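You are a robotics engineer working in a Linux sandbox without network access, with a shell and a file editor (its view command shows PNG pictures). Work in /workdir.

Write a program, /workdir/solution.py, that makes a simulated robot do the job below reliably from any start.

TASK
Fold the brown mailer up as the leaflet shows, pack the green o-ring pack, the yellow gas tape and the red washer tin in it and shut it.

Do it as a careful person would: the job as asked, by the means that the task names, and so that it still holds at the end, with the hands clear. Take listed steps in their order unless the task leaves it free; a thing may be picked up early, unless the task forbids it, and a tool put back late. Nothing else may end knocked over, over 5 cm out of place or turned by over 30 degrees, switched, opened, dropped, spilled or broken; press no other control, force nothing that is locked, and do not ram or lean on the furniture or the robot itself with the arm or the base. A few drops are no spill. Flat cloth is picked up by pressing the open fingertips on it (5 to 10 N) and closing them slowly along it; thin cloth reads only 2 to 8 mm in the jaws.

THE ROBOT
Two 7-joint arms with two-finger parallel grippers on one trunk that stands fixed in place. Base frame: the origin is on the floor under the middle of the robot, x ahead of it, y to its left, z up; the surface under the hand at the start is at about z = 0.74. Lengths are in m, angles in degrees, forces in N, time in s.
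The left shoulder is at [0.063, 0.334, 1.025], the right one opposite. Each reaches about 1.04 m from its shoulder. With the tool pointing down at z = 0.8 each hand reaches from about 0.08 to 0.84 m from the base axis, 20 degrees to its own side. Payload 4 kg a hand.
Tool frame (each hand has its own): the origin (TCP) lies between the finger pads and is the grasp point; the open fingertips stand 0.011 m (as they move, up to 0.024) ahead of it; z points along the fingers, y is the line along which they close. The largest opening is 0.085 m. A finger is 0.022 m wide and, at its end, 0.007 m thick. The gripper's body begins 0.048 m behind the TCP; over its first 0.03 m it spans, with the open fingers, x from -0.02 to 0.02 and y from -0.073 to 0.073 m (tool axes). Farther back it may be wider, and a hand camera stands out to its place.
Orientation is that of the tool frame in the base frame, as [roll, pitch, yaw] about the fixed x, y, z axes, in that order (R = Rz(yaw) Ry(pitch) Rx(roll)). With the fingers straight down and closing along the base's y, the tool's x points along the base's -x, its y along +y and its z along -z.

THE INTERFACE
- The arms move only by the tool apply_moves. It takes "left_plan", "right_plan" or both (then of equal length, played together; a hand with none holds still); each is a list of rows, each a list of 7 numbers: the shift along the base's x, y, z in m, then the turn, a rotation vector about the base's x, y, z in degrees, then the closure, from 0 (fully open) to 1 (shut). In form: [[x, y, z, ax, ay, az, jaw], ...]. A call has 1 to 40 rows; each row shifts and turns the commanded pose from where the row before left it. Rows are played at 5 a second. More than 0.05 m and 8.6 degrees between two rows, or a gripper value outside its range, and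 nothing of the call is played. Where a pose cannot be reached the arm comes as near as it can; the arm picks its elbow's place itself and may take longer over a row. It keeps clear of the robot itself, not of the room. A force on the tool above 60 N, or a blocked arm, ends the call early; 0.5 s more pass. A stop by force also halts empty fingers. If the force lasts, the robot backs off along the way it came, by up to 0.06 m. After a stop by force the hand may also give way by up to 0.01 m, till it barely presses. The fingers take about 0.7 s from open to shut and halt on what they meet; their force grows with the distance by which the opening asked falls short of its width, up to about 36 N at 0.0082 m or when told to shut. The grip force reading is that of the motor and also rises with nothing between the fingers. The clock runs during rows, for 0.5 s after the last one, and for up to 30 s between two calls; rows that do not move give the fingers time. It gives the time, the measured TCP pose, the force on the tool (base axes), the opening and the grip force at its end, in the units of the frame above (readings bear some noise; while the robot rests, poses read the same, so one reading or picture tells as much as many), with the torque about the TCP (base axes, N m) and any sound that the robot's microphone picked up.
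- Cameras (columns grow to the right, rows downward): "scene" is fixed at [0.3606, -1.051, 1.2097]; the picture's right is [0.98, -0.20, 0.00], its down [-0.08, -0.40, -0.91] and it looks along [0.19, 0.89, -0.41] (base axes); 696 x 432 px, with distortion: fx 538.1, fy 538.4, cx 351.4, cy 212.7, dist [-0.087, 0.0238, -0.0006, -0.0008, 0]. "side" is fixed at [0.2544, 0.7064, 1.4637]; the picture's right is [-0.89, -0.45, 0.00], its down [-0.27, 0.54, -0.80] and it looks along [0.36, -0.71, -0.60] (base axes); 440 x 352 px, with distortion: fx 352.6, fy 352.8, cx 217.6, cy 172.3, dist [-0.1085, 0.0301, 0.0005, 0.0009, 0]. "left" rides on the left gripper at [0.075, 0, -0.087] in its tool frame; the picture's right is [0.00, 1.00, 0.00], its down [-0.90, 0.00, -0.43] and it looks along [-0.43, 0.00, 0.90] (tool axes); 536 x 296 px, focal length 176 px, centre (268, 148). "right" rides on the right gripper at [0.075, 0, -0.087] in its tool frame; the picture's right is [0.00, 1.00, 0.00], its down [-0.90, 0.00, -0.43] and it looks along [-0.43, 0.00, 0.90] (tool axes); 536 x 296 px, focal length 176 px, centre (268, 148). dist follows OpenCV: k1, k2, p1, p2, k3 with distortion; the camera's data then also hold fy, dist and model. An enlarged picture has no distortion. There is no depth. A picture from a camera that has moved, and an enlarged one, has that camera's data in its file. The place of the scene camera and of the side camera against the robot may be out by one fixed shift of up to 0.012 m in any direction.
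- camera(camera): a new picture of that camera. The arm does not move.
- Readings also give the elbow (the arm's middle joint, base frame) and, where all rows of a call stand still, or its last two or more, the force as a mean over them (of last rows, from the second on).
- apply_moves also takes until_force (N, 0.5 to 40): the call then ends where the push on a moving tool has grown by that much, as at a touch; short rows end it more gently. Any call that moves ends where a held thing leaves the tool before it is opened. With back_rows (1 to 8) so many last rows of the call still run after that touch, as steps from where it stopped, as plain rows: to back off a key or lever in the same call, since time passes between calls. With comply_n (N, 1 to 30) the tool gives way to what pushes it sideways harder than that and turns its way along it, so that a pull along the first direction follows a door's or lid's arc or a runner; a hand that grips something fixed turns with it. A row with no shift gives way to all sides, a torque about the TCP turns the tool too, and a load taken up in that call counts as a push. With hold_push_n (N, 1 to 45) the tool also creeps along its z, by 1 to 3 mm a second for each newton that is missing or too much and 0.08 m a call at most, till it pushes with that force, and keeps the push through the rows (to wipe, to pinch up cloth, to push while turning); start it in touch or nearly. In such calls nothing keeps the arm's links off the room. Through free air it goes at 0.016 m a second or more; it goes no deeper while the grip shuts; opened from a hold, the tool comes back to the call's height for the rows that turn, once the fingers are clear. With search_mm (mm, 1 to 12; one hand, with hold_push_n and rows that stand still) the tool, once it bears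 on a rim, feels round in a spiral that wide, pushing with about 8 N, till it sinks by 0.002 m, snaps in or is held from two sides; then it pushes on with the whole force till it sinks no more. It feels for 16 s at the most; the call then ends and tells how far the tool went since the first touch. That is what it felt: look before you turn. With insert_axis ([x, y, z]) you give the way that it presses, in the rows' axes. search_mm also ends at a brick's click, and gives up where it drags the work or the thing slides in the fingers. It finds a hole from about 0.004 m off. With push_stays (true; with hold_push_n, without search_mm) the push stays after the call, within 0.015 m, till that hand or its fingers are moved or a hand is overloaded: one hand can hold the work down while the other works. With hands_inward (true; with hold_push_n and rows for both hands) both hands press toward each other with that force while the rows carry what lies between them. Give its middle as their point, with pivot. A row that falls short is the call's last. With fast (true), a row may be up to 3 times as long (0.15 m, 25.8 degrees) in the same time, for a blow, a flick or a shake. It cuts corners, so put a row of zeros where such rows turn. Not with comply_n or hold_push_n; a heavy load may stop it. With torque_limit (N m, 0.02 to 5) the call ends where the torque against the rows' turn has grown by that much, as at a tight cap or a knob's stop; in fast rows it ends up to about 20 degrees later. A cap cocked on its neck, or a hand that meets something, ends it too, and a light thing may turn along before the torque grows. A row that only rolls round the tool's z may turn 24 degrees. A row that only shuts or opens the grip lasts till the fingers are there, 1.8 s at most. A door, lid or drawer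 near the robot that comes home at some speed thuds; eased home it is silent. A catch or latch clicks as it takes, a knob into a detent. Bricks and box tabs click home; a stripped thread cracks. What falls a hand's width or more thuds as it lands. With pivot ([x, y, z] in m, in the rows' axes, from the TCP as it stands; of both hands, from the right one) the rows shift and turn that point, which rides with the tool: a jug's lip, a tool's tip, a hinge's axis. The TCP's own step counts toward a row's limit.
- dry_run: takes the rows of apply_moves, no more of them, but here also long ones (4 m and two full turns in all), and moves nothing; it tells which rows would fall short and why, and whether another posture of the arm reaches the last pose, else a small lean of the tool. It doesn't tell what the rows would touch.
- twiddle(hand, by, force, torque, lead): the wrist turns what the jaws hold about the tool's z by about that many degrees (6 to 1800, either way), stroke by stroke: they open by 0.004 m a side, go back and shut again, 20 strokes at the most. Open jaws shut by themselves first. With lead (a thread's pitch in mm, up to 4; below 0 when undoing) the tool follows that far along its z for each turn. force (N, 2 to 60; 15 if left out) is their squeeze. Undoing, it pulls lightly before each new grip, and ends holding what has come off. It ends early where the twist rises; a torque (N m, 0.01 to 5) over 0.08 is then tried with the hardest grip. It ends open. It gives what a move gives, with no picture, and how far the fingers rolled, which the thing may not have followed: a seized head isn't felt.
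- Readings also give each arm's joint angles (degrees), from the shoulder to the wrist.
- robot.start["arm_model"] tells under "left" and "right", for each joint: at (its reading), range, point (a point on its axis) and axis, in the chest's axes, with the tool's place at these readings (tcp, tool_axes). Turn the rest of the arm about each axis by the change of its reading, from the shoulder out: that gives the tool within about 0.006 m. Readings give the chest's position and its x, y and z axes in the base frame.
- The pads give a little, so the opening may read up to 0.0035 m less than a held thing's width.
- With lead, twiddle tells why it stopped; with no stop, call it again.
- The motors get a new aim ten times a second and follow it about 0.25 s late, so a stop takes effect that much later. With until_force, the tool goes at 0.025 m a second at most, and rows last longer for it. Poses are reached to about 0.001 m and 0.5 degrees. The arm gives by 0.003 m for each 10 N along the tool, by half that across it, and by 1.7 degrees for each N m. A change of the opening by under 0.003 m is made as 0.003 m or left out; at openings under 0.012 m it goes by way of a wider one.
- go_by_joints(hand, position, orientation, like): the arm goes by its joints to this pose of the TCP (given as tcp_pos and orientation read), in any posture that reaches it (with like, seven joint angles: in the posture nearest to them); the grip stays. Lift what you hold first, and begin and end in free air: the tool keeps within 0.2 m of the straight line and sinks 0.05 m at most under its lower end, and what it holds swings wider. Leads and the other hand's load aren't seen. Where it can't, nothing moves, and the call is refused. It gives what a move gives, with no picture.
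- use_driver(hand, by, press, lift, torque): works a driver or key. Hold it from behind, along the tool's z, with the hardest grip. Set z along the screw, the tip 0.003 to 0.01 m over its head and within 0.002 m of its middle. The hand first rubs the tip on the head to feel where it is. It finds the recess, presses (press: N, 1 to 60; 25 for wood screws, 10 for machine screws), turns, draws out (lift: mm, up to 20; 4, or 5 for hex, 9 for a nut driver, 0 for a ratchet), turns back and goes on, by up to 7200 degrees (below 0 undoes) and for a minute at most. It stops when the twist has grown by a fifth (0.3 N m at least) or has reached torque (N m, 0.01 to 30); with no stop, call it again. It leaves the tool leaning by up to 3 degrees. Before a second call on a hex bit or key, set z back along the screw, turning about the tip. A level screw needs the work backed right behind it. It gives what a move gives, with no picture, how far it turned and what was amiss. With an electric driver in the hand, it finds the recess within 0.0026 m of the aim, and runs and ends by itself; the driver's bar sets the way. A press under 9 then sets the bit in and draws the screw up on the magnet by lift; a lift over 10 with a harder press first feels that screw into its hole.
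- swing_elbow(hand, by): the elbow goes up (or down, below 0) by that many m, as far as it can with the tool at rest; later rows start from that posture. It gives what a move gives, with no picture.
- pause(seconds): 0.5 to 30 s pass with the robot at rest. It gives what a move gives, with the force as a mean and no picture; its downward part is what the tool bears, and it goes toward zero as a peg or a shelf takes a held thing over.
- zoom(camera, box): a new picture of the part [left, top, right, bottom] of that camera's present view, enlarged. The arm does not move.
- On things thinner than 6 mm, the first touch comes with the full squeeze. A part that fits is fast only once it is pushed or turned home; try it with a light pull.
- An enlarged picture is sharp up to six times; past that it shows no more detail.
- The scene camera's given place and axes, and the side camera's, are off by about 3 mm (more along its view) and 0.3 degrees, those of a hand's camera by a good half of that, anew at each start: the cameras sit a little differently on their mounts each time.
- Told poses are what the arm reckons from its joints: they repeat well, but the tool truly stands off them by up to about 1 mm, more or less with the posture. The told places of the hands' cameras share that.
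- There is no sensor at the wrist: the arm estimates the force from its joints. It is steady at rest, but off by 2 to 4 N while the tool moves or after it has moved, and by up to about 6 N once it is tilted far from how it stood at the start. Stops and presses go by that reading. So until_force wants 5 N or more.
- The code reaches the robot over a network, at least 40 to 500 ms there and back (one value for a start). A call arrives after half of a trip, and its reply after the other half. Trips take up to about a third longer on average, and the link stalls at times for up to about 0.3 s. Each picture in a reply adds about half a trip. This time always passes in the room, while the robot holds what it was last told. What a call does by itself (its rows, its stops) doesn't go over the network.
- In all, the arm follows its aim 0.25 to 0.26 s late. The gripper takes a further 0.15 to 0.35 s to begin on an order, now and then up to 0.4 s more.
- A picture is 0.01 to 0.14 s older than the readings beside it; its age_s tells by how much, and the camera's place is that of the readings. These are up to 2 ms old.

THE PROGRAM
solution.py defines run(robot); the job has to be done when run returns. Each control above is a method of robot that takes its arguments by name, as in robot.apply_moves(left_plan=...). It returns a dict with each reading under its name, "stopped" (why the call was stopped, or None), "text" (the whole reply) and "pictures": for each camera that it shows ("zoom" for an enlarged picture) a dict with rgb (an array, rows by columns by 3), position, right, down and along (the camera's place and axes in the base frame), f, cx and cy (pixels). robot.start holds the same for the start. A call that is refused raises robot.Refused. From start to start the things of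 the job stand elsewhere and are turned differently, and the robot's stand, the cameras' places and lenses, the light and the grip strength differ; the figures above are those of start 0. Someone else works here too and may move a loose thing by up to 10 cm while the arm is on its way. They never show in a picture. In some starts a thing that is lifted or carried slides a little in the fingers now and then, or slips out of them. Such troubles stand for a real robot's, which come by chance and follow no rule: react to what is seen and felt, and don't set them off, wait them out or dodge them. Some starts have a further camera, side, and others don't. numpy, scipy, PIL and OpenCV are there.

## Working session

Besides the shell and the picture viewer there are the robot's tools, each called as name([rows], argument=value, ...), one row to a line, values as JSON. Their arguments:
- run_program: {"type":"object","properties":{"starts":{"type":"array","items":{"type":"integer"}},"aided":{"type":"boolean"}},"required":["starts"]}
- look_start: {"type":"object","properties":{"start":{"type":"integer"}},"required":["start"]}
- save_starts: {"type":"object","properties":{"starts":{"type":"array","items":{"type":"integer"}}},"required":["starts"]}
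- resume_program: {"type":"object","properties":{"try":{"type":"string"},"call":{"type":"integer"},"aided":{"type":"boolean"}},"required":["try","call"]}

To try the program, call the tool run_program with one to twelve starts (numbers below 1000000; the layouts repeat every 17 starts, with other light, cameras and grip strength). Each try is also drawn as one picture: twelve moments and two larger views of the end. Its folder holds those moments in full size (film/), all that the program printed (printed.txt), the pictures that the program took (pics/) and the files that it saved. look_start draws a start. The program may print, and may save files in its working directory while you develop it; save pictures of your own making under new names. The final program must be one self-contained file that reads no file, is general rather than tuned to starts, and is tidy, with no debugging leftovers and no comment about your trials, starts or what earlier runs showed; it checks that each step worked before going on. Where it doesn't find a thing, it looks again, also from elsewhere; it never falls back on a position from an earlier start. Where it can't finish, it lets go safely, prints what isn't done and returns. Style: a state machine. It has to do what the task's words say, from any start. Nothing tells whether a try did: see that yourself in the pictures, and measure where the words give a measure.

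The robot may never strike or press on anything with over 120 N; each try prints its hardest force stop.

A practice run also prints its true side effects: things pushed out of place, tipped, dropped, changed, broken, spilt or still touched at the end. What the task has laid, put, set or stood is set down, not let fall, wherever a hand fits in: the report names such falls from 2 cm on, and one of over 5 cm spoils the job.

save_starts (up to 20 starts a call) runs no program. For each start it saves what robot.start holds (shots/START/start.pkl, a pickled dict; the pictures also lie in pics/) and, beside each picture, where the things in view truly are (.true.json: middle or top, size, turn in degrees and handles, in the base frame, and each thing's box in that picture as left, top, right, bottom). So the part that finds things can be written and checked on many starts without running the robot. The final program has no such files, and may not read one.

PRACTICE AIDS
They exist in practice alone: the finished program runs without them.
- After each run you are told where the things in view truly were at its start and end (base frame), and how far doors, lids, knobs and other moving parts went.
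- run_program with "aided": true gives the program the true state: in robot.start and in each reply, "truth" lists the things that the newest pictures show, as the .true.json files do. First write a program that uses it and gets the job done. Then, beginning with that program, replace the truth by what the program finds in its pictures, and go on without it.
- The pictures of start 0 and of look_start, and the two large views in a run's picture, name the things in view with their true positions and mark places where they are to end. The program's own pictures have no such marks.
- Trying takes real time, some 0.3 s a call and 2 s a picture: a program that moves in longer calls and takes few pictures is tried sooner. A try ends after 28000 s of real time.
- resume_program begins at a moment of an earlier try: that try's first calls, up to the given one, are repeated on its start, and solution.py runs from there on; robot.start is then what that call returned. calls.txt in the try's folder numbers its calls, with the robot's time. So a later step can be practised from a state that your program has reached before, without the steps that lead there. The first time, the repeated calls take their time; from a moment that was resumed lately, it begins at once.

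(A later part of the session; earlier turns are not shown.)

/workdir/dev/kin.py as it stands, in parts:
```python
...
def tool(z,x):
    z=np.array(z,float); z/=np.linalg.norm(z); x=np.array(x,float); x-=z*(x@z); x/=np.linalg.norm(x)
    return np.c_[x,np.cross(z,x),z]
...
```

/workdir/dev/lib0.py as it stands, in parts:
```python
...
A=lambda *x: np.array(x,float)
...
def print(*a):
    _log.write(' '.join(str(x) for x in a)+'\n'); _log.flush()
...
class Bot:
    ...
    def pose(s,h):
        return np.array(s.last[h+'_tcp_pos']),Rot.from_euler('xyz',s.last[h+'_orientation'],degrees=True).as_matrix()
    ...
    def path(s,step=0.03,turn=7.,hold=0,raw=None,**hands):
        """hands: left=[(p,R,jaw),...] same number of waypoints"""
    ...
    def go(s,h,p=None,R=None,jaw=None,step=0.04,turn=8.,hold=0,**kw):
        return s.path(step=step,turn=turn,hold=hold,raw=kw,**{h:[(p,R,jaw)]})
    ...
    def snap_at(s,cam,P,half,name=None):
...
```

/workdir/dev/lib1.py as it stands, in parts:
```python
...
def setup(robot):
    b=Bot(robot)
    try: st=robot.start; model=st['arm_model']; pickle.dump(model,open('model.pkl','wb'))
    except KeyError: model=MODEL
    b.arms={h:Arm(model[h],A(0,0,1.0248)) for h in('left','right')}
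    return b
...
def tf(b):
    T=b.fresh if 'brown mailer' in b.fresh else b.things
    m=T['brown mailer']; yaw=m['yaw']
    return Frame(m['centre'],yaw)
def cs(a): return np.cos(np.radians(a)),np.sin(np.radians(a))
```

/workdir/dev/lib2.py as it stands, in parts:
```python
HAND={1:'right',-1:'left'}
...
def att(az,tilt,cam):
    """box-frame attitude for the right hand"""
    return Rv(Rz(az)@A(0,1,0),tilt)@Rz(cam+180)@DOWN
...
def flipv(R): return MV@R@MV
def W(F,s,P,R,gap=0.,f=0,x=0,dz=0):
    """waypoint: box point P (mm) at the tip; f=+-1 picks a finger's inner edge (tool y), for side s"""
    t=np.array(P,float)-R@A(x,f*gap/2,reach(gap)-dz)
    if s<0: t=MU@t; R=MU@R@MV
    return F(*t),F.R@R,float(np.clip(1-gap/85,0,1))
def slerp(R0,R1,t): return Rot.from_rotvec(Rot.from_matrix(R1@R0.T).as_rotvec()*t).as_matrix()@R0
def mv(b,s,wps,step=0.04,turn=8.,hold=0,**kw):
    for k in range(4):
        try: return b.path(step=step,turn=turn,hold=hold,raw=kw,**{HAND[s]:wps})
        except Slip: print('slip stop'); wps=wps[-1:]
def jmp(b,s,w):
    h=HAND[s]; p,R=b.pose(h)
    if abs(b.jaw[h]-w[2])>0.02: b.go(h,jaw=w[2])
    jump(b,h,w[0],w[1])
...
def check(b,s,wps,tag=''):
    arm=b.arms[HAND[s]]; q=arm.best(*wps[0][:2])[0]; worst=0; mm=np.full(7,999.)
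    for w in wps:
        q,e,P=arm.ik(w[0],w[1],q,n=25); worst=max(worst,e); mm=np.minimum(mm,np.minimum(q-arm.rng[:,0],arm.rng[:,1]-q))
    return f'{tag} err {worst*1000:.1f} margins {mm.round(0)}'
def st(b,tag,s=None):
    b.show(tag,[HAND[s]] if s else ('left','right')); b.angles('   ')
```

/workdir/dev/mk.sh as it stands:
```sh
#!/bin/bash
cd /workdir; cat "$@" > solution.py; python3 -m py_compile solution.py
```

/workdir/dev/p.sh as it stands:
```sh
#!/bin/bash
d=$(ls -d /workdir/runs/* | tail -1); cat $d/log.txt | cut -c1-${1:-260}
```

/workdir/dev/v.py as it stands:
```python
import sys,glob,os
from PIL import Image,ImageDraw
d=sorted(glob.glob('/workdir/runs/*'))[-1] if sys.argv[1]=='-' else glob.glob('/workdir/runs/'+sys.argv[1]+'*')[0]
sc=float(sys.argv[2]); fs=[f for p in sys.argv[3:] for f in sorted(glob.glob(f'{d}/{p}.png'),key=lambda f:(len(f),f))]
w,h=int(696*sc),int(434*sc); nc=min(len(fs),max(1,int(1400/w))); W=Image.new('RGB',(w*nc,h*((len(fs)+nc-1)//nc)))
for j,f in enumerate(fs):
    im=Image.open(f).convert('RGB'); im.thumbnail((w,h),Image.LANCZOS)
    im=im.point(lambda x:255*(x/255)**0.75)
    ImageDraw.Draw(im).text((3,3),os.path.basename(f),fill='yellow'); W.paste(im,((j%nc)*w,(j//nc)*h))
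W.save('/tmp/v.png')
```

run_program(starts=[1], aided=true)

```text
start 1: the program ran to its end; ended at 50 s after 19 calls; force stops 0; side effects: none; picture: runs/015_start1/film.png
truly, at the start (base frame, m): brown mailer middle [0.564, -0.061, 0.741], turned -89.0 degrees; green o-ring pack middle [0.703, -0.289, 0.748], turned 65.0 degrees; brown mailer inside top [0.568, -0.061, 0.743], turned -89.0 degrees; yellow gas tape middle [0.573, -0.407, 0.748], turned -91.0 degrees; red washer tin middle [0.624, 0.303, 0.748], turned 99.0 degrees; brown mailer left front ear middle [0.469, 0.058, 0.741], turned to -0.0 degrees (shut 90.0, open 0.0); brown mailer left outer wall middle [0.561, 0.072, 0.741], turned to -0.0 degrees (shut 90.0, open 0.0); brown mailer left wall top middle [0.56, 0.11, 0.741], turned to 0.0 degrees (shut 90.0, open 0.0); brown mailer left inner wall middle [0.559, 0.147, 0.741], turned to 0.0 degrees (shut 90.0, open 0.0); brown mailer front wall middle [0.47, -0.063, 0.741], turned to 0.0 degrees (shut 90.0, open 0.0); brown mailer right inner wall middle [0.568, -0.269, 0.741], turned to 0.0 degrees (shut 90.0, open 0.0); brown mailer right front ear middle [0.474, -0.184, 0.741], turned to -0.0 degrees (shut 90.0, open 0.0); brown mailer right wall top middle [0.568, -0.232, 0.741], turned to 0.0 degrees (shut 90.0, open 0.0); brown mailer right outer wall middle [0.567, -0.194, 0.741], turned to -0.0 degrees (shut 90.0, open 0.0); brown mailer left back ear middle [0.653, 0.062, 0.741], turned to 0.0 degrees (shut 90.0, open 0.0); brown mailer back wall middle [0.657, -0.059, 0.741], turned to -0.0 degrees (shut 90.0, open 0.0)
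truly, at the end (base frame, m): brown mailer middle [0.494, 0.0, 0.742], turned -91.0 degrees; green o-ring pack middle [0.703, -0.289, 0.748], turned 65.0 degrees; brown mailer inside top [0.498, -0.001, 0.743], turned -91.0 degrees; yellow gas tape middle [0.573, -0.407, 0.748], turned -91.0 degrees; red washer tin middle [0.624, 0.303, 0.748], turned 99.0 degrees; brown mailer left inner wall middle [0.498, 0.208, 0.742], turned to 0.0 degrees (shut 90.0, open 0.0); brown mailer right inner wall middle [0.489, -0.209, 0.742], turned to 0.0 degrees (shut 90.0, open 0.0); brown mailer right wall top middle [0.49, -0.171, 0.742], turned to -0.0 degrees (shut 90.0, open 0.0); brown mailer left wall top middle [0.497, 0.17, 0.742], turned to -0.0 degrees (shut 90.0, open 0.0); brown mailer right outer wall middle [0.491, -0.133, 0.742], turned to 0.0 degrees (shut 90.0, open 0.0); brown mailer left outer wall middle [0.496, 0.132, 0.742], turned to 0.0 degrees (shut 90.0, open 0.0); brown mailer left front ear middle [0.404, 0.123, 0.742], turned to 0.0 degrees (shut 90.0, open 0.0); brown mailer right back ear middle [0.583, -0.124, 0.742], turned to 0.0 degrees (shut 90.0, open 0.0); brown mailer right front ear middle [0.399, -0.12, 0.742], turned to 0.0 degrees (shut 90.0, open 0.0); brown mailer left back ear middle [0.588, 0.119, 0.742], turned to 0.0 degrees (shut 90.0, open 0.0); brown mailer right lid wing middle [0.677, -0.117, 0.742], turned to 0.0 degrees (shut 90.0, open 0.0)
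truly, parts that move: brown mailer left front ear turns from 90 (shut) to 0 (open) degrees: -0 at the start, -0 to -0 on the way, 0 at the end; brown mailer left outer wall turns from 90 (shut) to 0 (open) degrees: -0 at the start, -0 to -0 on the way, 0 at the end; brown mailer left wall top turns from 90 (shut) to 0 (open) degrees: 0 at the start, 0 to 0 on the way, -0 at the end; brown mailer left inner wall turns from 90 (shut) to 0 (open) degrees: 0 at the start, 0 to 0.1 on the way, 0 at the end; brown mailer front wall turns from 90 (shut) to 0 (open) degrees: 0 at the start, 0 to 0 on the way, 0 at the end; brown mailer right inner wall turns from 90 (shut) to 0 (open) degrees: 0 at the start, 0 to 0.1 on the way, 0 at the end; brown mailer right front ear turns from 90 (shut) to 0 (open) degrees: -0 at the start, -0 to -0 on the way, 0 at the end; brown mailer right wall top turns from 90 (shut) to 0 (open) degrees: 0 at the start, 0 to 0 on the way, -0 at the end
```

```bash
cd /workdir; dev/p.sh 200; tail -3 $(ls -d runs/* | tail -1)/calls.txt | cut -c1-200
```

```text
24.0 pressed L tip=[-204.6   -0.1    2.6] e=[0. 0. 0.] F=[-0.1 -0.7  7. ] g=0.0 R tip=[205.    0.6   2.6] e=[0. 0. 0.] F=[ 2.  -4.   6.5] g=0.0 
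24.0     [0.564, -0.061, 0.742] -89.0 0 lbe=-0 lfe=-0 liw=0 llw=0 low=-0 lwt=-0 rbe=0 rfe=-0 riw=0 row=-0 rwt=-0
27.8 dragged L tip=[-224.8   47.5    2.5] e=[0. 0. 0.] F=[-0.7 -1.4  8. ] g=0.0 R tip=[ 143.8 -130.3    2.7] e=[0. 0. 0.] F=[3.  1.2 6.9] g=0.0 
27.8     [0.532, -0.028, 0.742] -110.0 0 lbe=0 lfe=0 liw=0 llw=0 low=-0 lwt=-0 rbe=0 rfe=0 riw=0 row=-0 rwt=-0
29.2 lifted L tip=[-226.5   47.2   79.8] e=[-0.3  1.7 -2.7] F=[-0.6  1.5  0.4] g=0.0 R tip=[ 143.2 -133.2   79.3] e=[-2.7  0.6 -3.4] F=[-0.1 -0.7  0.1] g=0.0 
29.2     [0.531, -0.028, 0.742] -110.0 0 lbe=0 lfe=0 liw=0 llw=0 low=0 lwt=-0 rbe=0 rfe=0 riw=0 row=0 rwt=-0
35.5 pressed L tip=[-204.7    0.4    2.6] e=[0. 0. 0.] F=[-0.7 -1.7  6.8] g=0.0 R tip=[205.1  -0.6   2.3] e=[0. 0. 0.] F=[ 1.4 -2.7  7.2] g=0.0 
35.5     [0.531, -0.028, 0.742] -110.0 0 lbe=0 lfe=0 liw=0 llw=0 low=-0 lwt=-0 rbe=0 rfe=0 riw=0 row=-0 rwt=-0
39.3 dragged L tip=[-205.  -115.4    2.6] e=[0. 0. 0.] F=[-0.9  4.8  8.2] g=0.0 R tip=[180.6  22.    2.4] e=[0. 0. 0.] F=[ 4.2 -1.9  8.1] g=0.0 
39.3     [0.502, -0.003, 0.742] -94.0 0 lbe=0 lfe=0 liw=0 low=-0 lwt=-0 rbe=0 rfe=0 riw=0 rlw=0 row=-0 rwt=-0
40.5 lifted L tip=[-204.9 -117.8   78.7] e=[-2.3  0.7 -3.9] F=[-0.5  1.9  0.4] g=0.0 R tip=[179.8  21.8  81.1] e=[ 0.   0.8 -1.3] F=[ 1.  -0.6  0.8] g=0.0 
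40.5     [0.502, -0.003, 0.742] -94.0 0 lbe=0 lfe=0 liw=0 low=0 lwt=-0 rbe=0 rfe=0 riw=0 rlw=0 row=0 rwt=-0
46.6 pressed L tip=[-205.2   -0.3    2.6] e=[0. 0. 0.] F=[-0.3  0.3  6.8] g=0.0 R tip=[205.6   0.1   2.5] e=[0. 0. 0.] F=[ 0.6 -1.2  6.8] g=0.0 
46.6     [0.502, -0.003, 0.742] -94.0 0 lbe=0 lfe=0 liw=0 llw=0 low=-0 lwt=-0 rbe=0 rfe=0 riw=0 row=-0 rwt=-0
49.0 dragged L tip=[-206.5  -23.9    2.6] e=[0. 0. 0.] F=[1.  3.9 8.1] g=0.0 R tip=[202.9   1.7   2.6] e=[0. 0. 0.] F=[ 2.4 -3.8  7.6] g=0.0 
49.0     [0.494, -0.001, 0.742] -91.0 0 lbe=0 lfe=0 liw=0 low=-0 lwt=-0 rbe=0 rfe=0 riw=0 rlw=0 row=-0 rwt=-0
50.2 lifted L tip=[-206.5  -27.5   79.1] e=[-3.4  0.2 -3.5] F=[ 0.1  1.5 -0.5] g=0.0 R tip=[202.5   1.4  79.5] e=[-0.3  0.4 -3.1] F=[ 0.5 -1.7  0.2] g=0.0 
50.2     [0.494, 0.0, 0.742] -91.0 0 lbe=0 lfe=0 liw=0 low=0 lwt=-0 rbe=0 rfe=0 riw=0 rlw=0 row=0 rwt=-0
17 46.6 s apply_moves
18 49.0 s apply_moves
19 50.2 s apply_moves
```

```bash
cd /workdir; cat > dev/steps.py <<'E'

def hold(b,s,P,R,gap=80,f=25):
    F=b.F; P=A(*P)
    jmp(b,s,W(F,s,P+A(0,0,100),R,gap))
    mv(b,s,[W(F,s,P+A(0,0,6),R,gap)])
    b.go(HAND[s],hold=4,hold_push_n=f,push_stays=True)
def ear_axes(th,ph):
    """back wall at th, right ear at ph: along ear, along wall, inner normal"""
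    c,s=cs(th); e2=A(0,c,s); n0=A(0,-s,c); cp,sp=cs(ph)
    return A(1,0,0)*cp+n0*sp,e2,n0*cp-A(1,0,0)*sp
def ear_pose(th,ph,beta,a,r,off=0.):
    e1,e2,n=ear_axes(th,ph); cb,sb=cs(beta)
    return A(95,59,1.4)+a*e1+r*e2+off*n,tool(-(cb*e1+sb*e2),-sb*e1+cb*e2)
def wall(b,s,e):
    F=b.F=tf(b)
    def w(P,R,*a,**k):
        P=np.array(P,float)
        if e<0:
            P=MV@P; R=flipv(R)
            if 'f' in k: k['f']=-k['f']
        return W(F,s,P,R,*a,**k)
    hold(b,-s,(45,0,2.8),att(0,10,90),75); st(b,'hold',-s)
    R=att(0,10,90); G=70.
    fo=1 if R[0,1]>0 else -1
    jmp(b,s,w((156,88,80),R,G,f=fo))
    mv(b,s,[w((156,88,7),R,G,f=fo)],hold=1)
    mv(b,s,[w((156,88,-3),R,G,f=fo)],step=0.002,until_force=5); st(b,'table',s)
    p,Rt=b.pose(HAND[s]); z0=(p[2]-w((156,88,0),R,G,f=fo)[0][2])*1000; print('z0',z0)
    z0=1.8
    wps=[w((156,88,z0),R,G,f=fo)]; mv(b,s,wps)
    mv(b,s,[w((145,88,z0),R,G,f=fo)],step=0.003,hold=1); st(b,'preload',s)
    wps=[w((95+50*cs(a)[0],88,z0+50*cs(a)[1]),R,G,f=fo) for a in np.arange(2,25,2.)]
    mv(b,s,wps,hold=1); st(b,'lifted',s); b.snap_at('scene',F(s*110,e*90,30),0.12,'s0')
    P1,R1=ear_pose(0,50,25,22,24,-2)
    P0=A(95+50*cs(24)[0],88,z0+50*cs(24)[1])
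    wps=[w(P0+(P1-P0)*t,slerp(R,R1,t),G,f=fo) for t in np.linspace(0,1,8)[1:]]
    print(check(b,s,wps,'under'))
    mv(b,s,wps,hold=1); st(b,'under',s); b.snap_at('scene',F(s*110,e*90,30),0.12,'s1')
    wps=[w(P1,R1,g,f=fo) for g in np.linspace(G,4,8)[1:]]+[w(*ear_pose(0,50,25,22,24),0.)]
    mv(b,s,wps,hold=4); st(b,'pinched',s); b.snap_at('scene',F(s*110,e*90,30),0.12,'s2')
    arc=lambda t0,t1:[w(*ear_pose(th,50*np.clip(1-th/80,0,1),25,22,24),0.) for th in np.arange(t0+5,t1+1,5.)]
    print(check(b,s,arc(0,125),'arc'))
    mv(b,s,arc(0,45),hold=1); st(b,'45')
    mv(b,s,arc(45,85),hold=1); st(b,'85'); b.snap_at('scene',F(0,e*60,80),0.25,'s3')
    mv(b,-s,[W(F,-s,(80,-e*60,100),att(0,10,90),75),W(F,-s,(280,-e*60,150),att(0,10,90),75)]); st(b,'holder off')
    mv(b,s,arc(85,125),hold=1); st(b,'125'); b.snap_at('scene',F(0,e*60,80),0.25,'s4')
E
cat > dev/e3.py <<'E'
def main(robot):
    b=setup(robot); F=b.F=tf(b)
    b.path(left=[(F(-250,0,250),)],right=[(F(250,0,250),)])
    wall(b,1,1)
E
cat > dev/m.sh <<'E'
#!/bin/bash
cd /workdir; dev/mk.sh dev/lib0.py dev/kin.py dev/lib1.py dev/lib2.py dev/steps.py dev/e3.py
E
chmod +x dev/m.sh; dev/m.sh
```

```text
(no output)
```

resume_program(try="015_start1", call=19, aided=true)

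```text
start 1: the program ran to its end; ended at 91 s after 25 calls; force stops 0; side effects: none; picture: runs/016_start1/film.png
truly, at the start (base frame, m): brown mailer middle [0.564, -0.061, 0.741], turned -89.0 degrees; green o-ring pack middle [0.703, -0.289, 0.748], turned 65.0 degrees; brown mailer inside top [0.568, -0.061, 0.743], turned -89.0 degrees; yellow gas tape middle [0.573, -0.407, 0.748], turned -91.0 degrees; red washer tin middle [0.624, 0.303, 0.748], turned 99.0 degrees; brown mailer left front ear middle [0.469, 0.058, 0.741], turned to -0.0 degrees (shut 90.0, open 0.0); brown mailer left outer wall middle [0.561, 0.072, 0.741], turned to -0.0 degrees (shut 90.0, open 0.0); brown mailer left wall top middle [0.56, 0.11, 0.741], turned to 0.0 degrees (shut 90.0, open 0.0); brown mailer left inner wall middle [0.559, 0.147, 0.741], turned to 0.0 degrees (shut 90.0, open 0.0); brown mailer front wall middle [0.47, -0.063, 0.741], turned to 0.0 degrees (shut 90.0, open 0.0); brown mailer right inner wall middle [0.568, -0.269, 0.741], turned to 0.0 degrees (shut 90.0, open 0.0); brown mailer right front ear middle [0.474, -0.184, 0.741], turned to -0.0 degrees (shut 90.0, open 0.0); brown mailer right wall top middle [0.568, -0.232, 0.741], turned to 0.0 degrees (shut 90.0, open 0.0); brown mailer right outer wall middle [0.567, -0.194, 0.741], turned to -0.0 degrees (shut 90.0, open 0.0); brown mailer left back ear middle [0.653, 0.062, 0.741], turned to 0.0 degrees (shut 90.0, open 0.0); brown mailer back wall middle [0.657, -0.059, 0.741], turned to -0.0 degrees (shut 90.0, open 0.0)
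truly, at the end (base frame, m): brown mailer middle [0.496, -0.01, 0.742], turned -91.0 degrees; green o-ring pack middle [0.703, -0.289, 0.748], turned 65.0 degrees; brown mailer inside top [0.5, -0.01, 0.743], turned -91.0 degrees; yellow gas tape middle [0.573, -0.407, 0.748], turned -91.0 degrees; red washer tin middle [0.624, 0.303, 0.748], turned 99.0 degrees; brown mailer right outer wall middle [0.494, -0.143, 0.742], turned to 0.0 degrees (shut 90.0, open 0.0); brown mailer right wall top middle [0.493, -0.181, 0.742], turned to -0.0 degrees (shut 90.0, open 0.0); brown mailer right back ear middle [0.586, -0.133, 0.742], turned to 0.0 degrees (shut 90.0, open 0.0); brown mailer right inner wall middle [0.492, -0.218, 0.742], turned to 0.0 degrees (shut 90.0, open 0.0); brown mailer right front ear middle [0.402, -0.13, 0.742], turned to 0.0 degrees (shut 90.0, open 0.0); brown mailer back wall middle [0.589, -0.012, 0.742], turned to -0.0 degrees (shut 90.0, open 0.0); brown mailer right lid wing middle [0.68, -0.126, 0.742], turned to 0.0 degrees (shut 90.0, open 0.0); brown mailer front wall middle [0.403, -0.009, 0.742], turned to 0.1 degrees (shut 90.0, open 0.0); brown mailer left inner wall middle [0.499, 0.198, 0.742], turned to 0.0 degrees (shut 90.0, open 0.0); brown mailer lid middle [0.681, -0.013, 0.742], turned to -0.0 degrees (shut 90.0, open 0.0); brown mailer left wall top middle [0.499, 0.161, 0.742], turned to -0.0 degrees (shut 90.0, open 0.0)
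truly, parts that move: brown mailer left front ear turns from 90 (shut) to 0 (open) degrees: -0 at the start, -0 to -0 on the way, 0 at the end; brown mailer left outer wall turns from 90 (shut) to 0 (open) degrees: -0 at the start, -0 to -0 on the way, 0 at the end; brown mailer left wall top turns from 90 (shut) to 0 (open) degrees: 0 at the start, 0 to 0 on the way, -0 at the end; brown mailer left inner wall turns from 90 (shut) to 0 (open) degrees: 0 at the start, 0 to 0.1 on the way, 0 at the end; brown mailer front wall turns from 90 (shut) to 0 (open) degrees: 0 at the start, 0 to 0.1 on the way, 0.1 at the end; brown mailer right inner wall turns from 90 (shut) to 0 (open) degrees: 0 at the start, 0 to 0.1 on the way, 0 at the end; brown mailer right front ear turns from 90 (shut) to 0 (open) degrees: -0 at the start, -0 to -0 on the way, 0 at the end; brown mailer right wall top turns from 90 (shut) to 0 (open) degrees: 0 at the start, 0 to 0 on the way, -0 at the end
```

```bash
cd /workdir; dev/p.sh 220; python3 dev/v.py - 0.66 's?' 'fail'
```

```text
59.6 hold L tip=[-39.8   2.7 -13.3] e=[0. 0. 0.] F=[-3.3  0.1 11.4] g=0.078 
59.6     [0.495, -0.016, 0.741] -91.0 0 bw=0 fw=0 lbe=0 lfe=0 liw=0 llw=0 low=0 lwt=-0 lid=-0 rbe=0 row=0
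67.4 table R tip=[120.3  87.8   1.3] e=[0. 0. 0.] F=[ 0.4 -2.1  1.5] g=0.0704 
67.4     [0.496, -0.01, 0.741] -91.0 0 bw=0 fw=0 lbe=0 lfe=0 low=-0 lwt=-0 rbe=-0 riw=0 rlw=0 row=0 rwt=-0
z0 3.2629848984654375
69.9 preload R tip=[111.   89.1   1.8] e=[ 1.  -1.9  1.9] F=[ 3.3 -2.1  1.9] g=0.0704 
69.9     [0.496, -0.01, 0.741] -91.0 0 bw=0 fw=0 lbe=0 lfe=0 low=-0 lwt=-0 rbe=-0 riw=0 rlw=0 row=0 rwt=-0
73.1 lifted R tip=[104.7  88.1  20.1] e=[ 0.  -0.  -0.2] F=[-0.3 -1.  -1.2] g=0.07 
73.1     [0.496, -0.01, 0.741] -91.0 0 bw=0 fw=0 lbe=0 lfe=0 low=-0 lwt=-0 rbe=-0 riw=0 rlw=0 row=0 rwt=-0
under err 0.0 margins [159.  58. 174.  54. 137.  32. 158.]
76.0 under R tip=[79.4 79.  33. ] e=[-0.7 -0.3 -0.9] F=[ 0.1 -1.  -0.3] g=0.07 
76.0     [0.496, -0.01, 0.741] -91.0 0 bw=0 fw=0 lbe=0 lfe=0 low=-0 lwt=-0 lid=-0 rbe=-0 rlw=0 row=0 rwt=-0
79.8 pinched R tip=[109.2  83.3  18. ] e=[ 0.2 -0.3 -0.4] F=[ 0.1 -0.9 -0.6] g=0.0 
79.8     [0.496, -0.01, 0.741] -91.0 0 bw=0 fw=0 lbe=0 lfe=0 low=-0 lwt=-0 rbe=-0 riw=0 rlw=0 row=0 rwt=-0
arc err 0.0 margins [123.  33. 114.  36. 106.  36.   8.]
82.9 45 L tip=[-34.9   4.6 -24.8] e=[  1.7  -5.5 -11.4] F=[ 2.7  3.2 15.6] g=0.08 R tip=[115.1  69.6  24.1] e=[-0.4  0.3 -0.2] F=[ 1.4  1.  -0.6] g=0.0 
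82.9     [0.496, -0.01, 0.741] -91.0 0 bw=0 fw=0 lbe=0 lfe=0 low=-0 lwt=-0 rbe=-0 riw=0 rlw=0 row=0 rwt=-0
85.3 85 L tip=[-34.9   4.6 -24.8] e=[  1.7  -5.5 -11.4] F=[ 2.6  3.2 15.5] g=0.08 R tip=[116.9  60.4  25. ] e=[-0.4  0.1 -0.4] F=[ 0.8  0.9 -1.3] g=0.0 
85.3     [0.496, -0.01, 0.741] -91.0 0 bw=0 fw=0 lbe=0 lfe=0 low=-0 lwt=-0 rbe=-0 riw=0 rlw=0 row=0 rwt=-0
slip stop
88.8 holder off L tip=[-279.1  -60.4  140.5] e=[-0.4  0.7  0. ] F=[ 0.4  1.  -0.2] g=0.0752 R tip=[116.6  60.6  24.9] e=[-0.2  0.4 -0.5] F=[-0.2  0.7 -0.4] g=0.0 
88.8     [0.496, -0.01, 0.742] -91.0 0 bw=-0 fw=0 liw=0 lwt=-0 lid=-0 rbe=0 rfe=0 riw=0 rlw=0 row=0 rwt=-0
91.2 125 L tip=[-278.6  -60.2  140.4] e=[-0.2  0.2 -0.1] F=[-0.1  1.1 -0.1] g=0.0752 R tip=[117.2  44.9  20.6] e=[-0.2 -0.2 -0.4] F=[ 1.7 -0.5 -0.8] g=0.0 
91.2     [0.496, -0.01, 0.742] -91.0 0 bw=-0 fw=0 liw=0 lwt=-0 lid=-0 rbe=0 rfe=0 riw=0 rlw=0 row=0 rwt=-0
```

View /tmp/v.png

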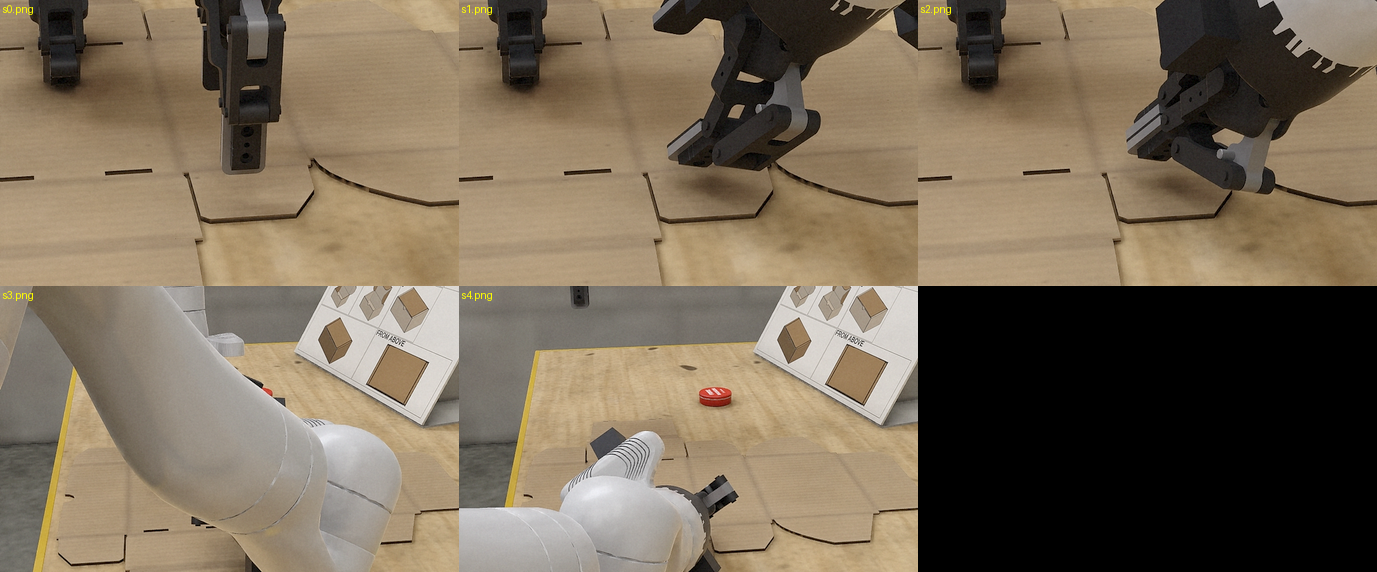

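```bash
cd /workdir; ls shots/*/pics/*side.png | tr '\n' ' '; sed -i 's/hold(b,-s,(45,0,2.8),att(0,10,90),75); st(b,.hold.,-s)/hold(b,-s,(35,e*30,2.8),att(0,0,90),85); st(b,"hold",-s); F=b.F=tf(b)/; s/G=70\./G=85./; s/att(0,10,90),75)/att(0,0,90),85)/g' dev/steps.py; dev/m.sh
```

```text
shots/0/pics/000_side.png shots/1/pics/000_side.png shots/10/pics/000_side.png shots/11/pics/000_side.png shots/12/pics/000_side.png shots/13/pics/000_side.png shots/14/pics/000_side.png shots/15/pics/000_side.png shots/16/pics/000_side.png shots/2/pics/000_side.png shots/3/pics/000_side.png shots/4/pics/000_side.png shots/5/pics/000_side.png shots/6/pics/000_side.png shots/7/pics/000_side.png shots/8/pics/000_side.png shots/9/pics/000_side.png 
```

resume_program(try="015_start1", call=19, aided=true)

```text
start 1: the program ran to its end; ended at 90 s after 25 calls; force stops 0; side effects: none; picture: runs/017_start1/film.png
truly, at the start (base frame, m): brown mailer middle [0.564, -0.061, 0.741], turned -89.0 degrees; green o-ring pack middle [0.703, -0.289, 0.748], turned 65.0 degrees; brown mailer inside top [0.568, -0.061, 0.743], turned -89.0 degrees; yellow gas tape middle [0.573, -0.407, 0.748], turned -91.0 degrees; red washer tin middle [0.624, 0.303, 0.748], turned 99.0 degrees; brown mailer left front ear middle [0.469, 0.058, 0.741], turned to -0.0 degrees (shut 90.0, open 0.0); brown mailer left outer wall middle [0.561, 0.072, 0.741], turned to -0.0 degrees (shut 90.0, open 0.0); brown mailer left wall top middle [0.56, 0.11, 0.741], turned to 0.0 degrees (shut 90.0, open 0.0); brown mailer left inner wall middle [0.559, 0.147, 0.741], turned to 0.0 degrees (shut 90.0, open 0.0); brown mailer front wall middle [0.47, -0.063, 0.741], turned to 0.0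 degrees (shut 90.0, open 0.0); brown mailer right inner wall middle [0.568, -0.269, 0.741], turned to 0.0 degrees (shut 90.0, open 0.0); brown mailer right front ear middle [0.474, -0.184, 0.741], turned to -0.0 degrees (shut 90.0, open 0.0); brown mailer right wall top middle [0.568, -0.232, 0.741], turned to 0.0 degrees (shut 90.0, open 0.0); brown mailer right outer wall middle [0.567, -0.194, 0.741], turned to -0.0 degrees (shut 90.0, open 0.0); brown mailer left back ear middle [0.653, 0.062, 0.741], turned to 0.0 degrees (shut 90.0, open 0.0); brown mailer back wall middle [0.657, -0.059, 0.741], turned to -0.0 degrees (shut 90.0, open 0.0)
truly, at the end (base frame, m): brown mailer middle [0.486, 0.018, 0.742], turned -89.0 degrees; green o-ring pack middle [0.703, -0.289, 0.748], turned 65.0 degrees; brown mailer inside top [0.49, 0.018, 0.743], turned -89.0 degrees; yellow gas tape middle [0.573, -0.407, 0.748], turned -91.0 degrees; red washer tin middle [0.624, 0.303, 0.748], turned 99.0 degrees; brown mailer right wall top middle [0.488, -0.152, 0.742], turned to 0.0 degrees (shut 90.0, open 0.0); brown mailer right outer wall middle [0.487, -0.115, 0.742], turned to 0.1 degrees (shut 90.0, open 0.0); brown mailer right back ear middle [0.579, -0.102, 0.744], turned to 5.7 degrees (shut 90.0, open 0.0); brown mailer right inner wall middle [0.488, -0.19, 0.742], turned to 0.1 degrees (shut 90.0, open 0.0); brown mailer right front ear middle [0.395, -0.104, 0.742], turned to 0.2 degrees (shut 90.0, open 0.0); brown mailer right lid wing middle [0.673, -0.092, 0.742], turned to 0.1 degrees (shut 90.0, open 0.0); brown mailer back wall middle [0.58, 0.019, 0.742], turned to 0.0 degrees (shut 90.0, open 0.0); brown mailer left inner wall middle [0.484, 0.226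, 0.742], turned to 0.0 degrees (shut 90.0, open 0.0); brown mailer left wall top middle [0.484, 0.189, 0.742], turned to -0.1 degrees (shut 90.0, open 0.0); brown mailer left outer wall middle [0.485, 0.151, 0.742], turned to 0.0 degrees (shut 90.0, open 0.0); brown mailer front wall middle [0.393, 0.017, 0.742], turned to 0.1 degrees (shut 90.0, open 0.0)
truly, parts that move: brown mailer left front ear turns from 90 (shut) to 0 (open) degrees: -0 at the start, -0 to 0.5 on the way, 0.5 at the end; brown mailer left outer wall turns from 90 (shut) to 0 (open) degrees: -0 at the start, -0 to 0.1 on the way, 0 at the end; brown mailer left wall top turns from 90 (shut) to 0 (open) degrees: 0 at the start, -0.1 to 0 on the way, -0.1 at the end; brown mailer left inner wall turns from 90 (shut) to 0 (open) degrees: 0 at the start, 0 to 0 on the way, 0 at the end; brown mailer front wall turns from 90 (shut) to 0 (open) degrees: 0 at the start, 0 to 0.1 on the way, 0.1 at the end; brown mailer right inner wall turns from 90 (shut) to 0 (open) degrees: 0 at the start, 0 to 0.1 on the way, 0.1 at the end; brown mailer right front ear turns from 90 (shut) to 0 (open) degrees: -0 at the start, -0 to 0.2 on the way, 0.2 at the end; brown mailer right wall top turns from 90 (shut) to 0 (open) degrees: 0 at the start, 0 to 0 on the way, 0 at the end
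```

```bash
cd /workdir; dev/p.sh 220; python3 dev/v.py - 0.66 's?' 'fail'
```

```text
58.9 hold L tip=[-34.6  30.5 -11. ] e=[0. 0. 0.] F=[-3.3 -3.8 15.5] g=0.0856 
58.9     [0.494, -0.001, 0.741] -91.0 0 bw=-0 fw=0 lbe=0 lfe=0 liw=0 llw=0 low=0 lwt=-0 lid=0 rbe=0 row=0
65.8 table R tip=[112.   87.2  -4.8] e=[0. 0. 0.] F=[ 1.2 -0.5  0.5] g=0.0853 
65.8     [0.494, -0.001, 0.741] -91.0 0 bw=0 fw=0 lbe=0 lfe=0 low=0 lwt=-0 rbe=0 riw=0 rlw=0 row=0 rwt=-0
z0 1.1410233085807908
68.2 preload R tip=[105.2  89.4  -4.7] e=[ 1.2 -4.4 -0.6] F=[ 5.8 -2.4  0.7] g=0.0853 
68.2     [0.494, -0.001, 0.741] -91.0 0 bw=0 fw=0 lbe=0 low=0 lwt=-0 lid=-0 rbe=-0 riw=0 rlw=0 row=0 rwt=-0
71.5 lifted R tip=[100.5  89.4  15.2] e=[ 1.3 -4.  -1. ] F=[ 5.6 -0.7  0.4] g=0.0856 
71.5     [0.494, -0.001, 0.741] -91.0 0 bw=0 fw=0 lbe=0 low=0 lwt=-0 lid=-0 rbe=22 riw=0 rlw=0 row=0 rwt=-0
under err 0.0 margins [159.  58. 174.  54. 137.  33. 158.]
74.5 under R tip=[70.6 77.9 34.8] e=[ 0.6 -0.5 -0.1] F=[ 1.1 -1.  -0.3] g=0.0853 
74.5     [0.492, 0.018, 0.741] -89.0 0 bw=-0 fw=0 lbe=0 low=0 lwt=-0 lid=0 rbe=7 riw=0 rlw=0 row=0 rwt=0
78.7 pinched R tip=[108.9  83.3  17.3] e=[ 0.2  0.1 -1. ] F=[ 2.3 -0.7  0.2] g=0.0 
78.7     [0.492, 0.018, 0.741] -89.0 0 bw=-0 fw=0 lbe=0 low=0 lwt=-0 lid=0 rbe=6 riw=0 rlw=0 row=0 rwt=0
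arc err 0.0 margins [123.  33. 114.  36. 106.  36.   8.]
81.8 45 L tip=[-38.4  32.4 -11.8] e=[ 2.   2.3 -0.8] F=[-7.2 -3.8 24.7] g=0.0868 R tip=[115.4  70.8  23.9] e=[ 0.6 -0.1 -0.4] F=[ 0.6  0.7 -0.8] g=0.0 
81.8     [0.492, 0.018, 0.741] -89.0 0 bw=-0 fw=0 lbe=0 low=0 lwt=-0 lid=0 rbe=6 riw=0 rlw=0 row=0 rwt=0
84.2 85 L tip=[-38.4  32.5 -11.8] e=[ 2.1  2.3 -0.8] F=[-7.  -3.9 24.9] g=0.0868 R tip=[116.9  61.4  24.6] e=[ 0.5  0.  -0.8] F=[ 1.2 -0.2  0.2] g=0.0 
84.2     [0.492, 0.017, 0.741] -89.0 0 bw=-0 fw=0 lbe=0 low=0 lwt=-0 lid=0 rbe=6 riw=0 rlw=0 row=0 rwt=0
slip stop
87.7 holder off L tip=[-279.7  -60.6  136.8] e=[-0.6 -0.2  0.4] F=[ 0.8  0.4 -0.9] g=0.0853 R tip=[116.5  61.8  24.4] e=[ 0.9  0.4 -1. ] F=[-0.2 -0.2  0.8] g=0.0 
87.7     [0.486, 0.018, 0.742] -89.0 0 bw=0 liw=0 low=0 lwt=-0 lid=-0 rbe=6 rfe=0 riw=0 rlw=0 row=0 rwt=0
90.1 125 L tip=[-279.5  -60.2  136.5] e=[-0.3 -0.5  0.1] F=[ 0.7  0.4 -1. ] g=0.0853 R tip=[117.1  46.5  20.1] e=[ 1.5 -0.2 -1. ] F=[ 1.7 -0.4 -1.1] g=0.0 
90.1     [0.486, 0.018, 0.742] -89.0 0 bw=0 fw=0 liw=0 low=0 lwt=-0 rbe=6 rfe=0 riw=0 rlw=0 row=0 rwt=0
```

View /tmp/v.png

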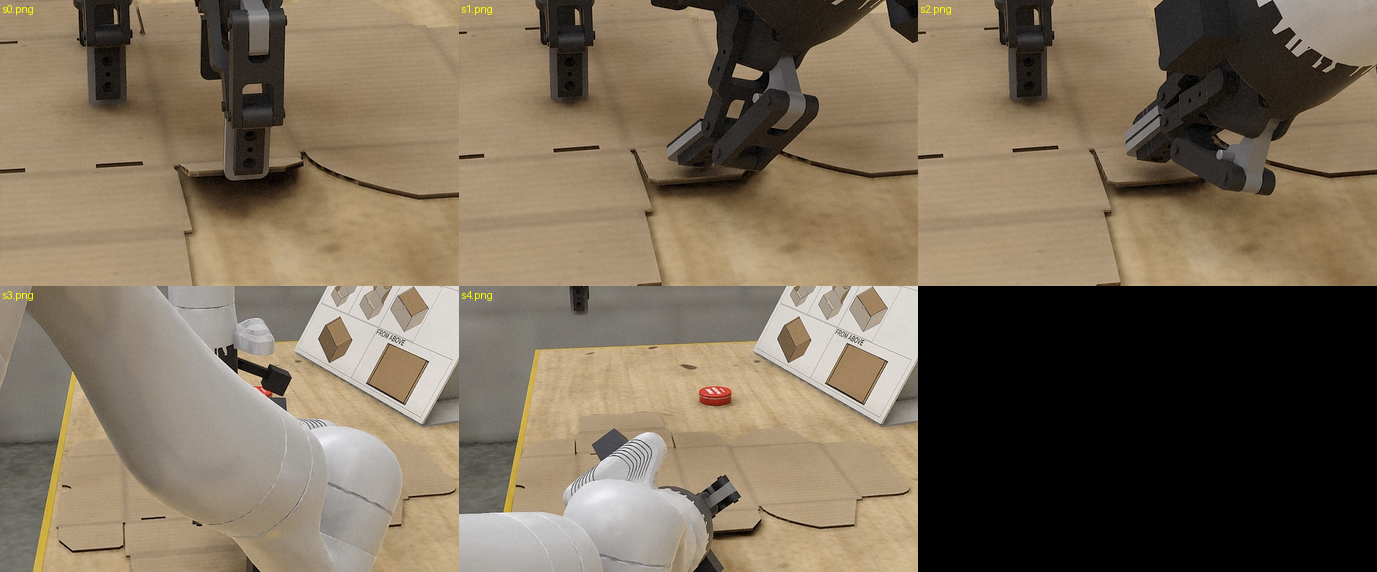

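```bash
cd /workdir; python3 - <<'E'
s=open('dev/steps.py').read()
a=s.index("    wps=[w((95+50"); b=s.index("    print(check(b,s,wps,'under'))")
s=s[:a]+"""    lean_=lambda a:10+max(0,a-8)*25/37
    wps=[w((95+50*cs(a)[0],88,z0+50*cs(a)[1]),att(0,lean_(a),90),G,f=fo) for a in np.r_[np.arange(2,12,2.),np.arange(13,47,4.)]]
    mv(b,s,wps,hold=1); st(b,'lifted',s); b.snap_at('scene',F(s*110,e*90,30),0.12,'s0')
    P1,R1=ear_pose(0,50,25,22,24,-2); R=att(0,35,90)
    P0=A(95+50*cs(45)[0],88,z0+50*cs(45)[1])
    wps=[w(P0+(P1-P0)*t,slerp(R,R1,t),G,f=fo) for t in np.linspace(0,1,6)[1:]]
"""+s[b:]
s=s.replace("b.snap_at('scene',F(0,e*60,80)","b.snap_at('side',F(0,e*60,80)")
open('dev/steps.py','w').write(s)
E
dev/m.sh
```

```text
(no output)
```

resume_program(try="015_start1", call=19, aided=true)

```text
start 1: the program ran to its end; ended at 90 s after 25 calls; force stops 0; side effects: none; picture: runs/018_start1/film.png
truly, at the start (base frame, m): brown mailer middle [0.564, -0.061, 0.741], turned -89.0 degrees; green o-ring pack middle [0.703, -0.289, 0.748], turned 65.0 degrees; brown mailer inside top [0.568, -0.061, 0.743], turned -89.0 degrees; yellow gas tape middle [0.573, -0.407, 0.748], turned -91.0 degrees; red washer tin middle [0.624, 0.303, 0.748], turned 99.0 degrees; brown mailer left front ear middle [0.469, 0.058, 0.741], turned to -0.0 degrees (shut 90.0, open 0.0); brown mailer left outer wall middle [0.561, 0.072, 0.741], turned to -0.0 degrees (shut 90.0, open 0.0); brown mailer left wall top middle [0.56, 0.11, 0.741], turned to 0.0 degrees (shut 90.0, open 0.0); brown mailer left inner wall middle [0.559, 0.147, 0.741], turned to 0.0 degrees (shut 90.0, open 0.0); brown mailer front wall middle [0.47, -0.063, 0.741], turned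 to 0.0 degrees (shut 90.0, open 0.0); brown mailer right inner wall middle [0.568, -0.269, 0.741], turned to 0.0 degrees (shut 90.0, open 0.0); brown mailer right front ear middle [0.474, -0.184, 0.741], turned to -0.0 degrees (shut 90.0, open 0.0); brown mailer right wall top middle [0.568, -0.232, 0.741], turned to 0.0 degrees (shut 90.0, open 0.0); brown mailer right outer wall middle [0.567, -0.194, 0.741], turned to -0.0 degrees (shut 90.0, open 0.0); brown mailer left back ear middle [0.653, 0.062, 0.741], turned to 0.0 degrees (shut 90.0, open 0.0); brown mailer back wall middle [0.657, -0.059, 0.741], turned to -0.0 degrees (shut 90.0, open 0.0)
truly, at the end (base frame, m): brown mailer middle [0.493, 0.0, 0.742], turned -91.0 degrees; green o-ring pack middle [0.703, -0.289, 0.748], turned 65.0 degrees; brown mailer inside top [0.497, -0.001, 0.743], turned -91.0 degrees; yellow gas tape middle [0.573, -0.407, 0.748], turned -91.0 degrees; red washer tin middle [0.624, 0.303, 0.748], turned 99.0 degrees; brown mailer right outer wall middle [0.49, -0.133, 0.742], turned to 0.0 degrees (shut 90.0, open 0.0); brown mailer right wall top middle [0.49, -0.171, 0.742], turned to -0.0 degrees (shut 90.0, open 0.0); brown mailer right back ear middle [0.583, -0.124, 0.742], turned to 0.0 degrees (shut 90.0, open 0.0); brown mailer right inner wall middle [0.489, -0.209, 0.742], turned to 0.0 degrees (shut 90.0, open 0.0); brown mailer right front ear middle [0.399, -0.12, 0.742], turned to 0.0 degrees (shut 90.0, open 0.0); brown mailer right lid wing middle [0.677, -0.117, 0.742], turned to 0.0 degrees (shut 90.0, open 0.0); brown mailer back wall middle [0.587, -0.003, 0.742], turned to -0.0 degrees (shut 90.0, open 0.0); brown mailer left inner wall middle [0.498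, 0.208, 0.742], turned to 0.0 degrees (shut 90.0, open 0.0); brown mailer left wall top middle [0.497, 0.17, 0.742], turned to -0.0 degrees (shut 90.0, open 0.0); brown mailer front wall middle [0.4, 0.002, 0.742], turned to 0.0 degrees (shut 90.0, open 0.0); brown mailer lid middle [0.679, -0.005, 0.742], turned to -0.0 degrees (shut 90.0, open 0.0)
truly, parts that move: brown mailer left front ear turns from 90 (shut) to 0 (open) degrees: -0 at the start, -0 to -0 on the way, 0 at the end; brown mailer left outer wall turns from 90 (shut) to 0 (open) degrees: -0 at the start, -0 to -0 on the way, 0 at the end; brown mailer left wall top turns from 90 (shut) to 0 (open) degrees: 0 at the start, 0 to 0 on the way, -0 at the end; brown mailer left inner wall turns from 90 (shut) to 0 (open) degrees: 0 at the start, 0 to 0 on the way, 0 at the end; brown mailer front wall turns from 90 (shut) to 0 (open) degrees: 0 at the start, 0 to 0 on the way, 0 at the end; brown mailer right inner wall turns from 90 (shut) to 0 (open) degrees: 0 at the start, 0 to 0 on the way, 0 at the end; brown mailer right front ear turns from 90 (shut) to 0 (open) degrees: -0 at the start, -0 to -0 on the way, 0 at the end; brown mailer right wall top turns from 90 (shut) to 0 (open) degrees: 0 at the start, 0 to 0 on the way, -0 at the end
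```

```bash
cd /workdir; dev/p.sh 220; python3 dev/v.py - 0.66 's?' 'fail'
```

```text
58.8 hold L tip=[-35.7  30.2 -11. ] e=[0. 0. 0.] F=[-3.8 -3.6 15.4] g=0.0856 
58.8     [0.494, -0.001, 0.741] -91.0 0 bw=-0 fw=0 lbe=0 lfe=0 liw=0 llw=0 low=0 lwt=-0 lid=0 rbe=0 row=0
65.8 table R tip=[112.5  87.6  -4.8] e=[0. 0. 0.] F=[ 0.7 -1.5  1.1] g=0.0853 
65.8     [0.494, -0.001, 0.741] -91.0 0 bw=0 fw=0 lbe=0 lfe=0 low=0 lwt=-0 rbe=0 riw=0 rlw=0 row=0 rwt=-0
z0 1.1410233085807908
68.2 preload R tip=[102.1  88.6  -2.9] e=[ 0.5 -1.1  1.3] F=[ 2.6 -1.2  4.4] g=0.0853 
68.2     [0.494, -0.001, 0.741] -91.0 0 bw=0 fw=0 lbe=0 low=0 lwt=-0 lid=0 rbe=-0 riw=0 rlw=0 row=0 rwt=-0
71.8 lifted R tip=[87.5 87.8 49.9] e=[-0.2  0.2 -0.5] F=[ 1.1 -1.  -0.6] g=0.0853 
71.8     [0.494, -0.001, 0.741] -91.0 0 bw=0 fw=0 lbe=0 lfe=0 low=0 lwt=-0 rbe=-0 riw=0 rlw=0 row=0 rwt=-0
under err 0.0 margins [169.  58. 173.  54. 127.  32. 147.]
74.3 under R tip=[69.5 76.9 33.9] e=[-0.3  0.7 -1. ] F=[ 1.  -1.5  0. ] g=0.0853 
74.3     [0.494, -0.001, 0.741] -91.0 0 bw=0 fw=0 lbe=0 lfe=0 low=0 lwt=-0 lid=-0 rbe=0 rlw=0 row=0 rwt=-0
78.1 pinched R tip=[109.1  82.6  17.7] e=[-0.4  0.  -0.6] F=[ 0.6 -0.8 -1.8] g=0.0 
78.1     [0.494, -0.001, 0.741] -91.0 0 bw=0 fw=0 lbe=0 lfe=0 low=0 lwt=-0 rbe=0 riw=0 rlw=0 row=0 rwt=-0
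arc err 0.0 margins [123.  33. 114.  36. 106.  36.   8.]
81.3 45 L tip=[-36.3  30.6 -11. ] e=[ 0.4 -0.5  0. ] F=[-5.1 -6.  24.8] g=0.0856 R tip=[115.5  69.7  23.5] e=[-0.4 -0.1 -0.7] F=[ 2.4  0.3 -1.3] g=0.0 
81.3     [0.494, -0.001, 0.741] -91.0 0 bw=0 fw=0 lbe=0 lfe=0 low=0 lwt=-0 rbe=0 riw=0 rlw=0 row=0 rwt=-0
83.7 85 L tip=[-36.3  30.6 -11.1] e=[ 0.4 -0.5 -0.1] F=[-4.9 -6.  24.7] g=0.0856 R tip=[116.8  60.2  25.2] e=[-0.8  0.2 -0.2] F=[ 1.2 -0.6  0.2] g=0.0 
83.7     [0.494, -0.001, 0.741] -91.0 0 bw=0 fw=0 lbe=0 lfe=0 low=0 lwt=-0 rbe=0 riw=0 rlw=0 row=0 rwt=-0
86.9 holder off L tip=[-279.7  -60.   122.2] e=[  0.   -0.3 -14.2] F=[ 0.4  0.7 -0.3] g=0.0853 R tip=[116.7  60.7  25. ] e=[-0.3  0.3 -0.4] F=[ 0.6 -0.2 -0.1] g=0.0 
86.9     [0.493, 0.0, 0.742] -91.0 0 bw=-0 fw=0 liw=0 lwt=-0 lid=-0 rbe=0 rfe=0 riw=0 rlw=0 row=0 rwt=-0
89.3 125 L tip=[-279.8  -60.2  122.1] e=[ -0.2  -0.2 -14.3] F=[ 0.2  0.6 -0.4] g=0.0853 R tip=[116.7  45.4  20.6] e=[ 0.2  0.3 -0.5] F=[ 1.8  0.1 -1.4] g=0.0 
89.3     [0.493, 0.0, 0.742] -91.0 0 bw=-0 fw=0 liw=0 lwt=-0 lid=-0 rbe=0 rfe=0 riw=0 rlw=0 row=0 rwt=-0
```

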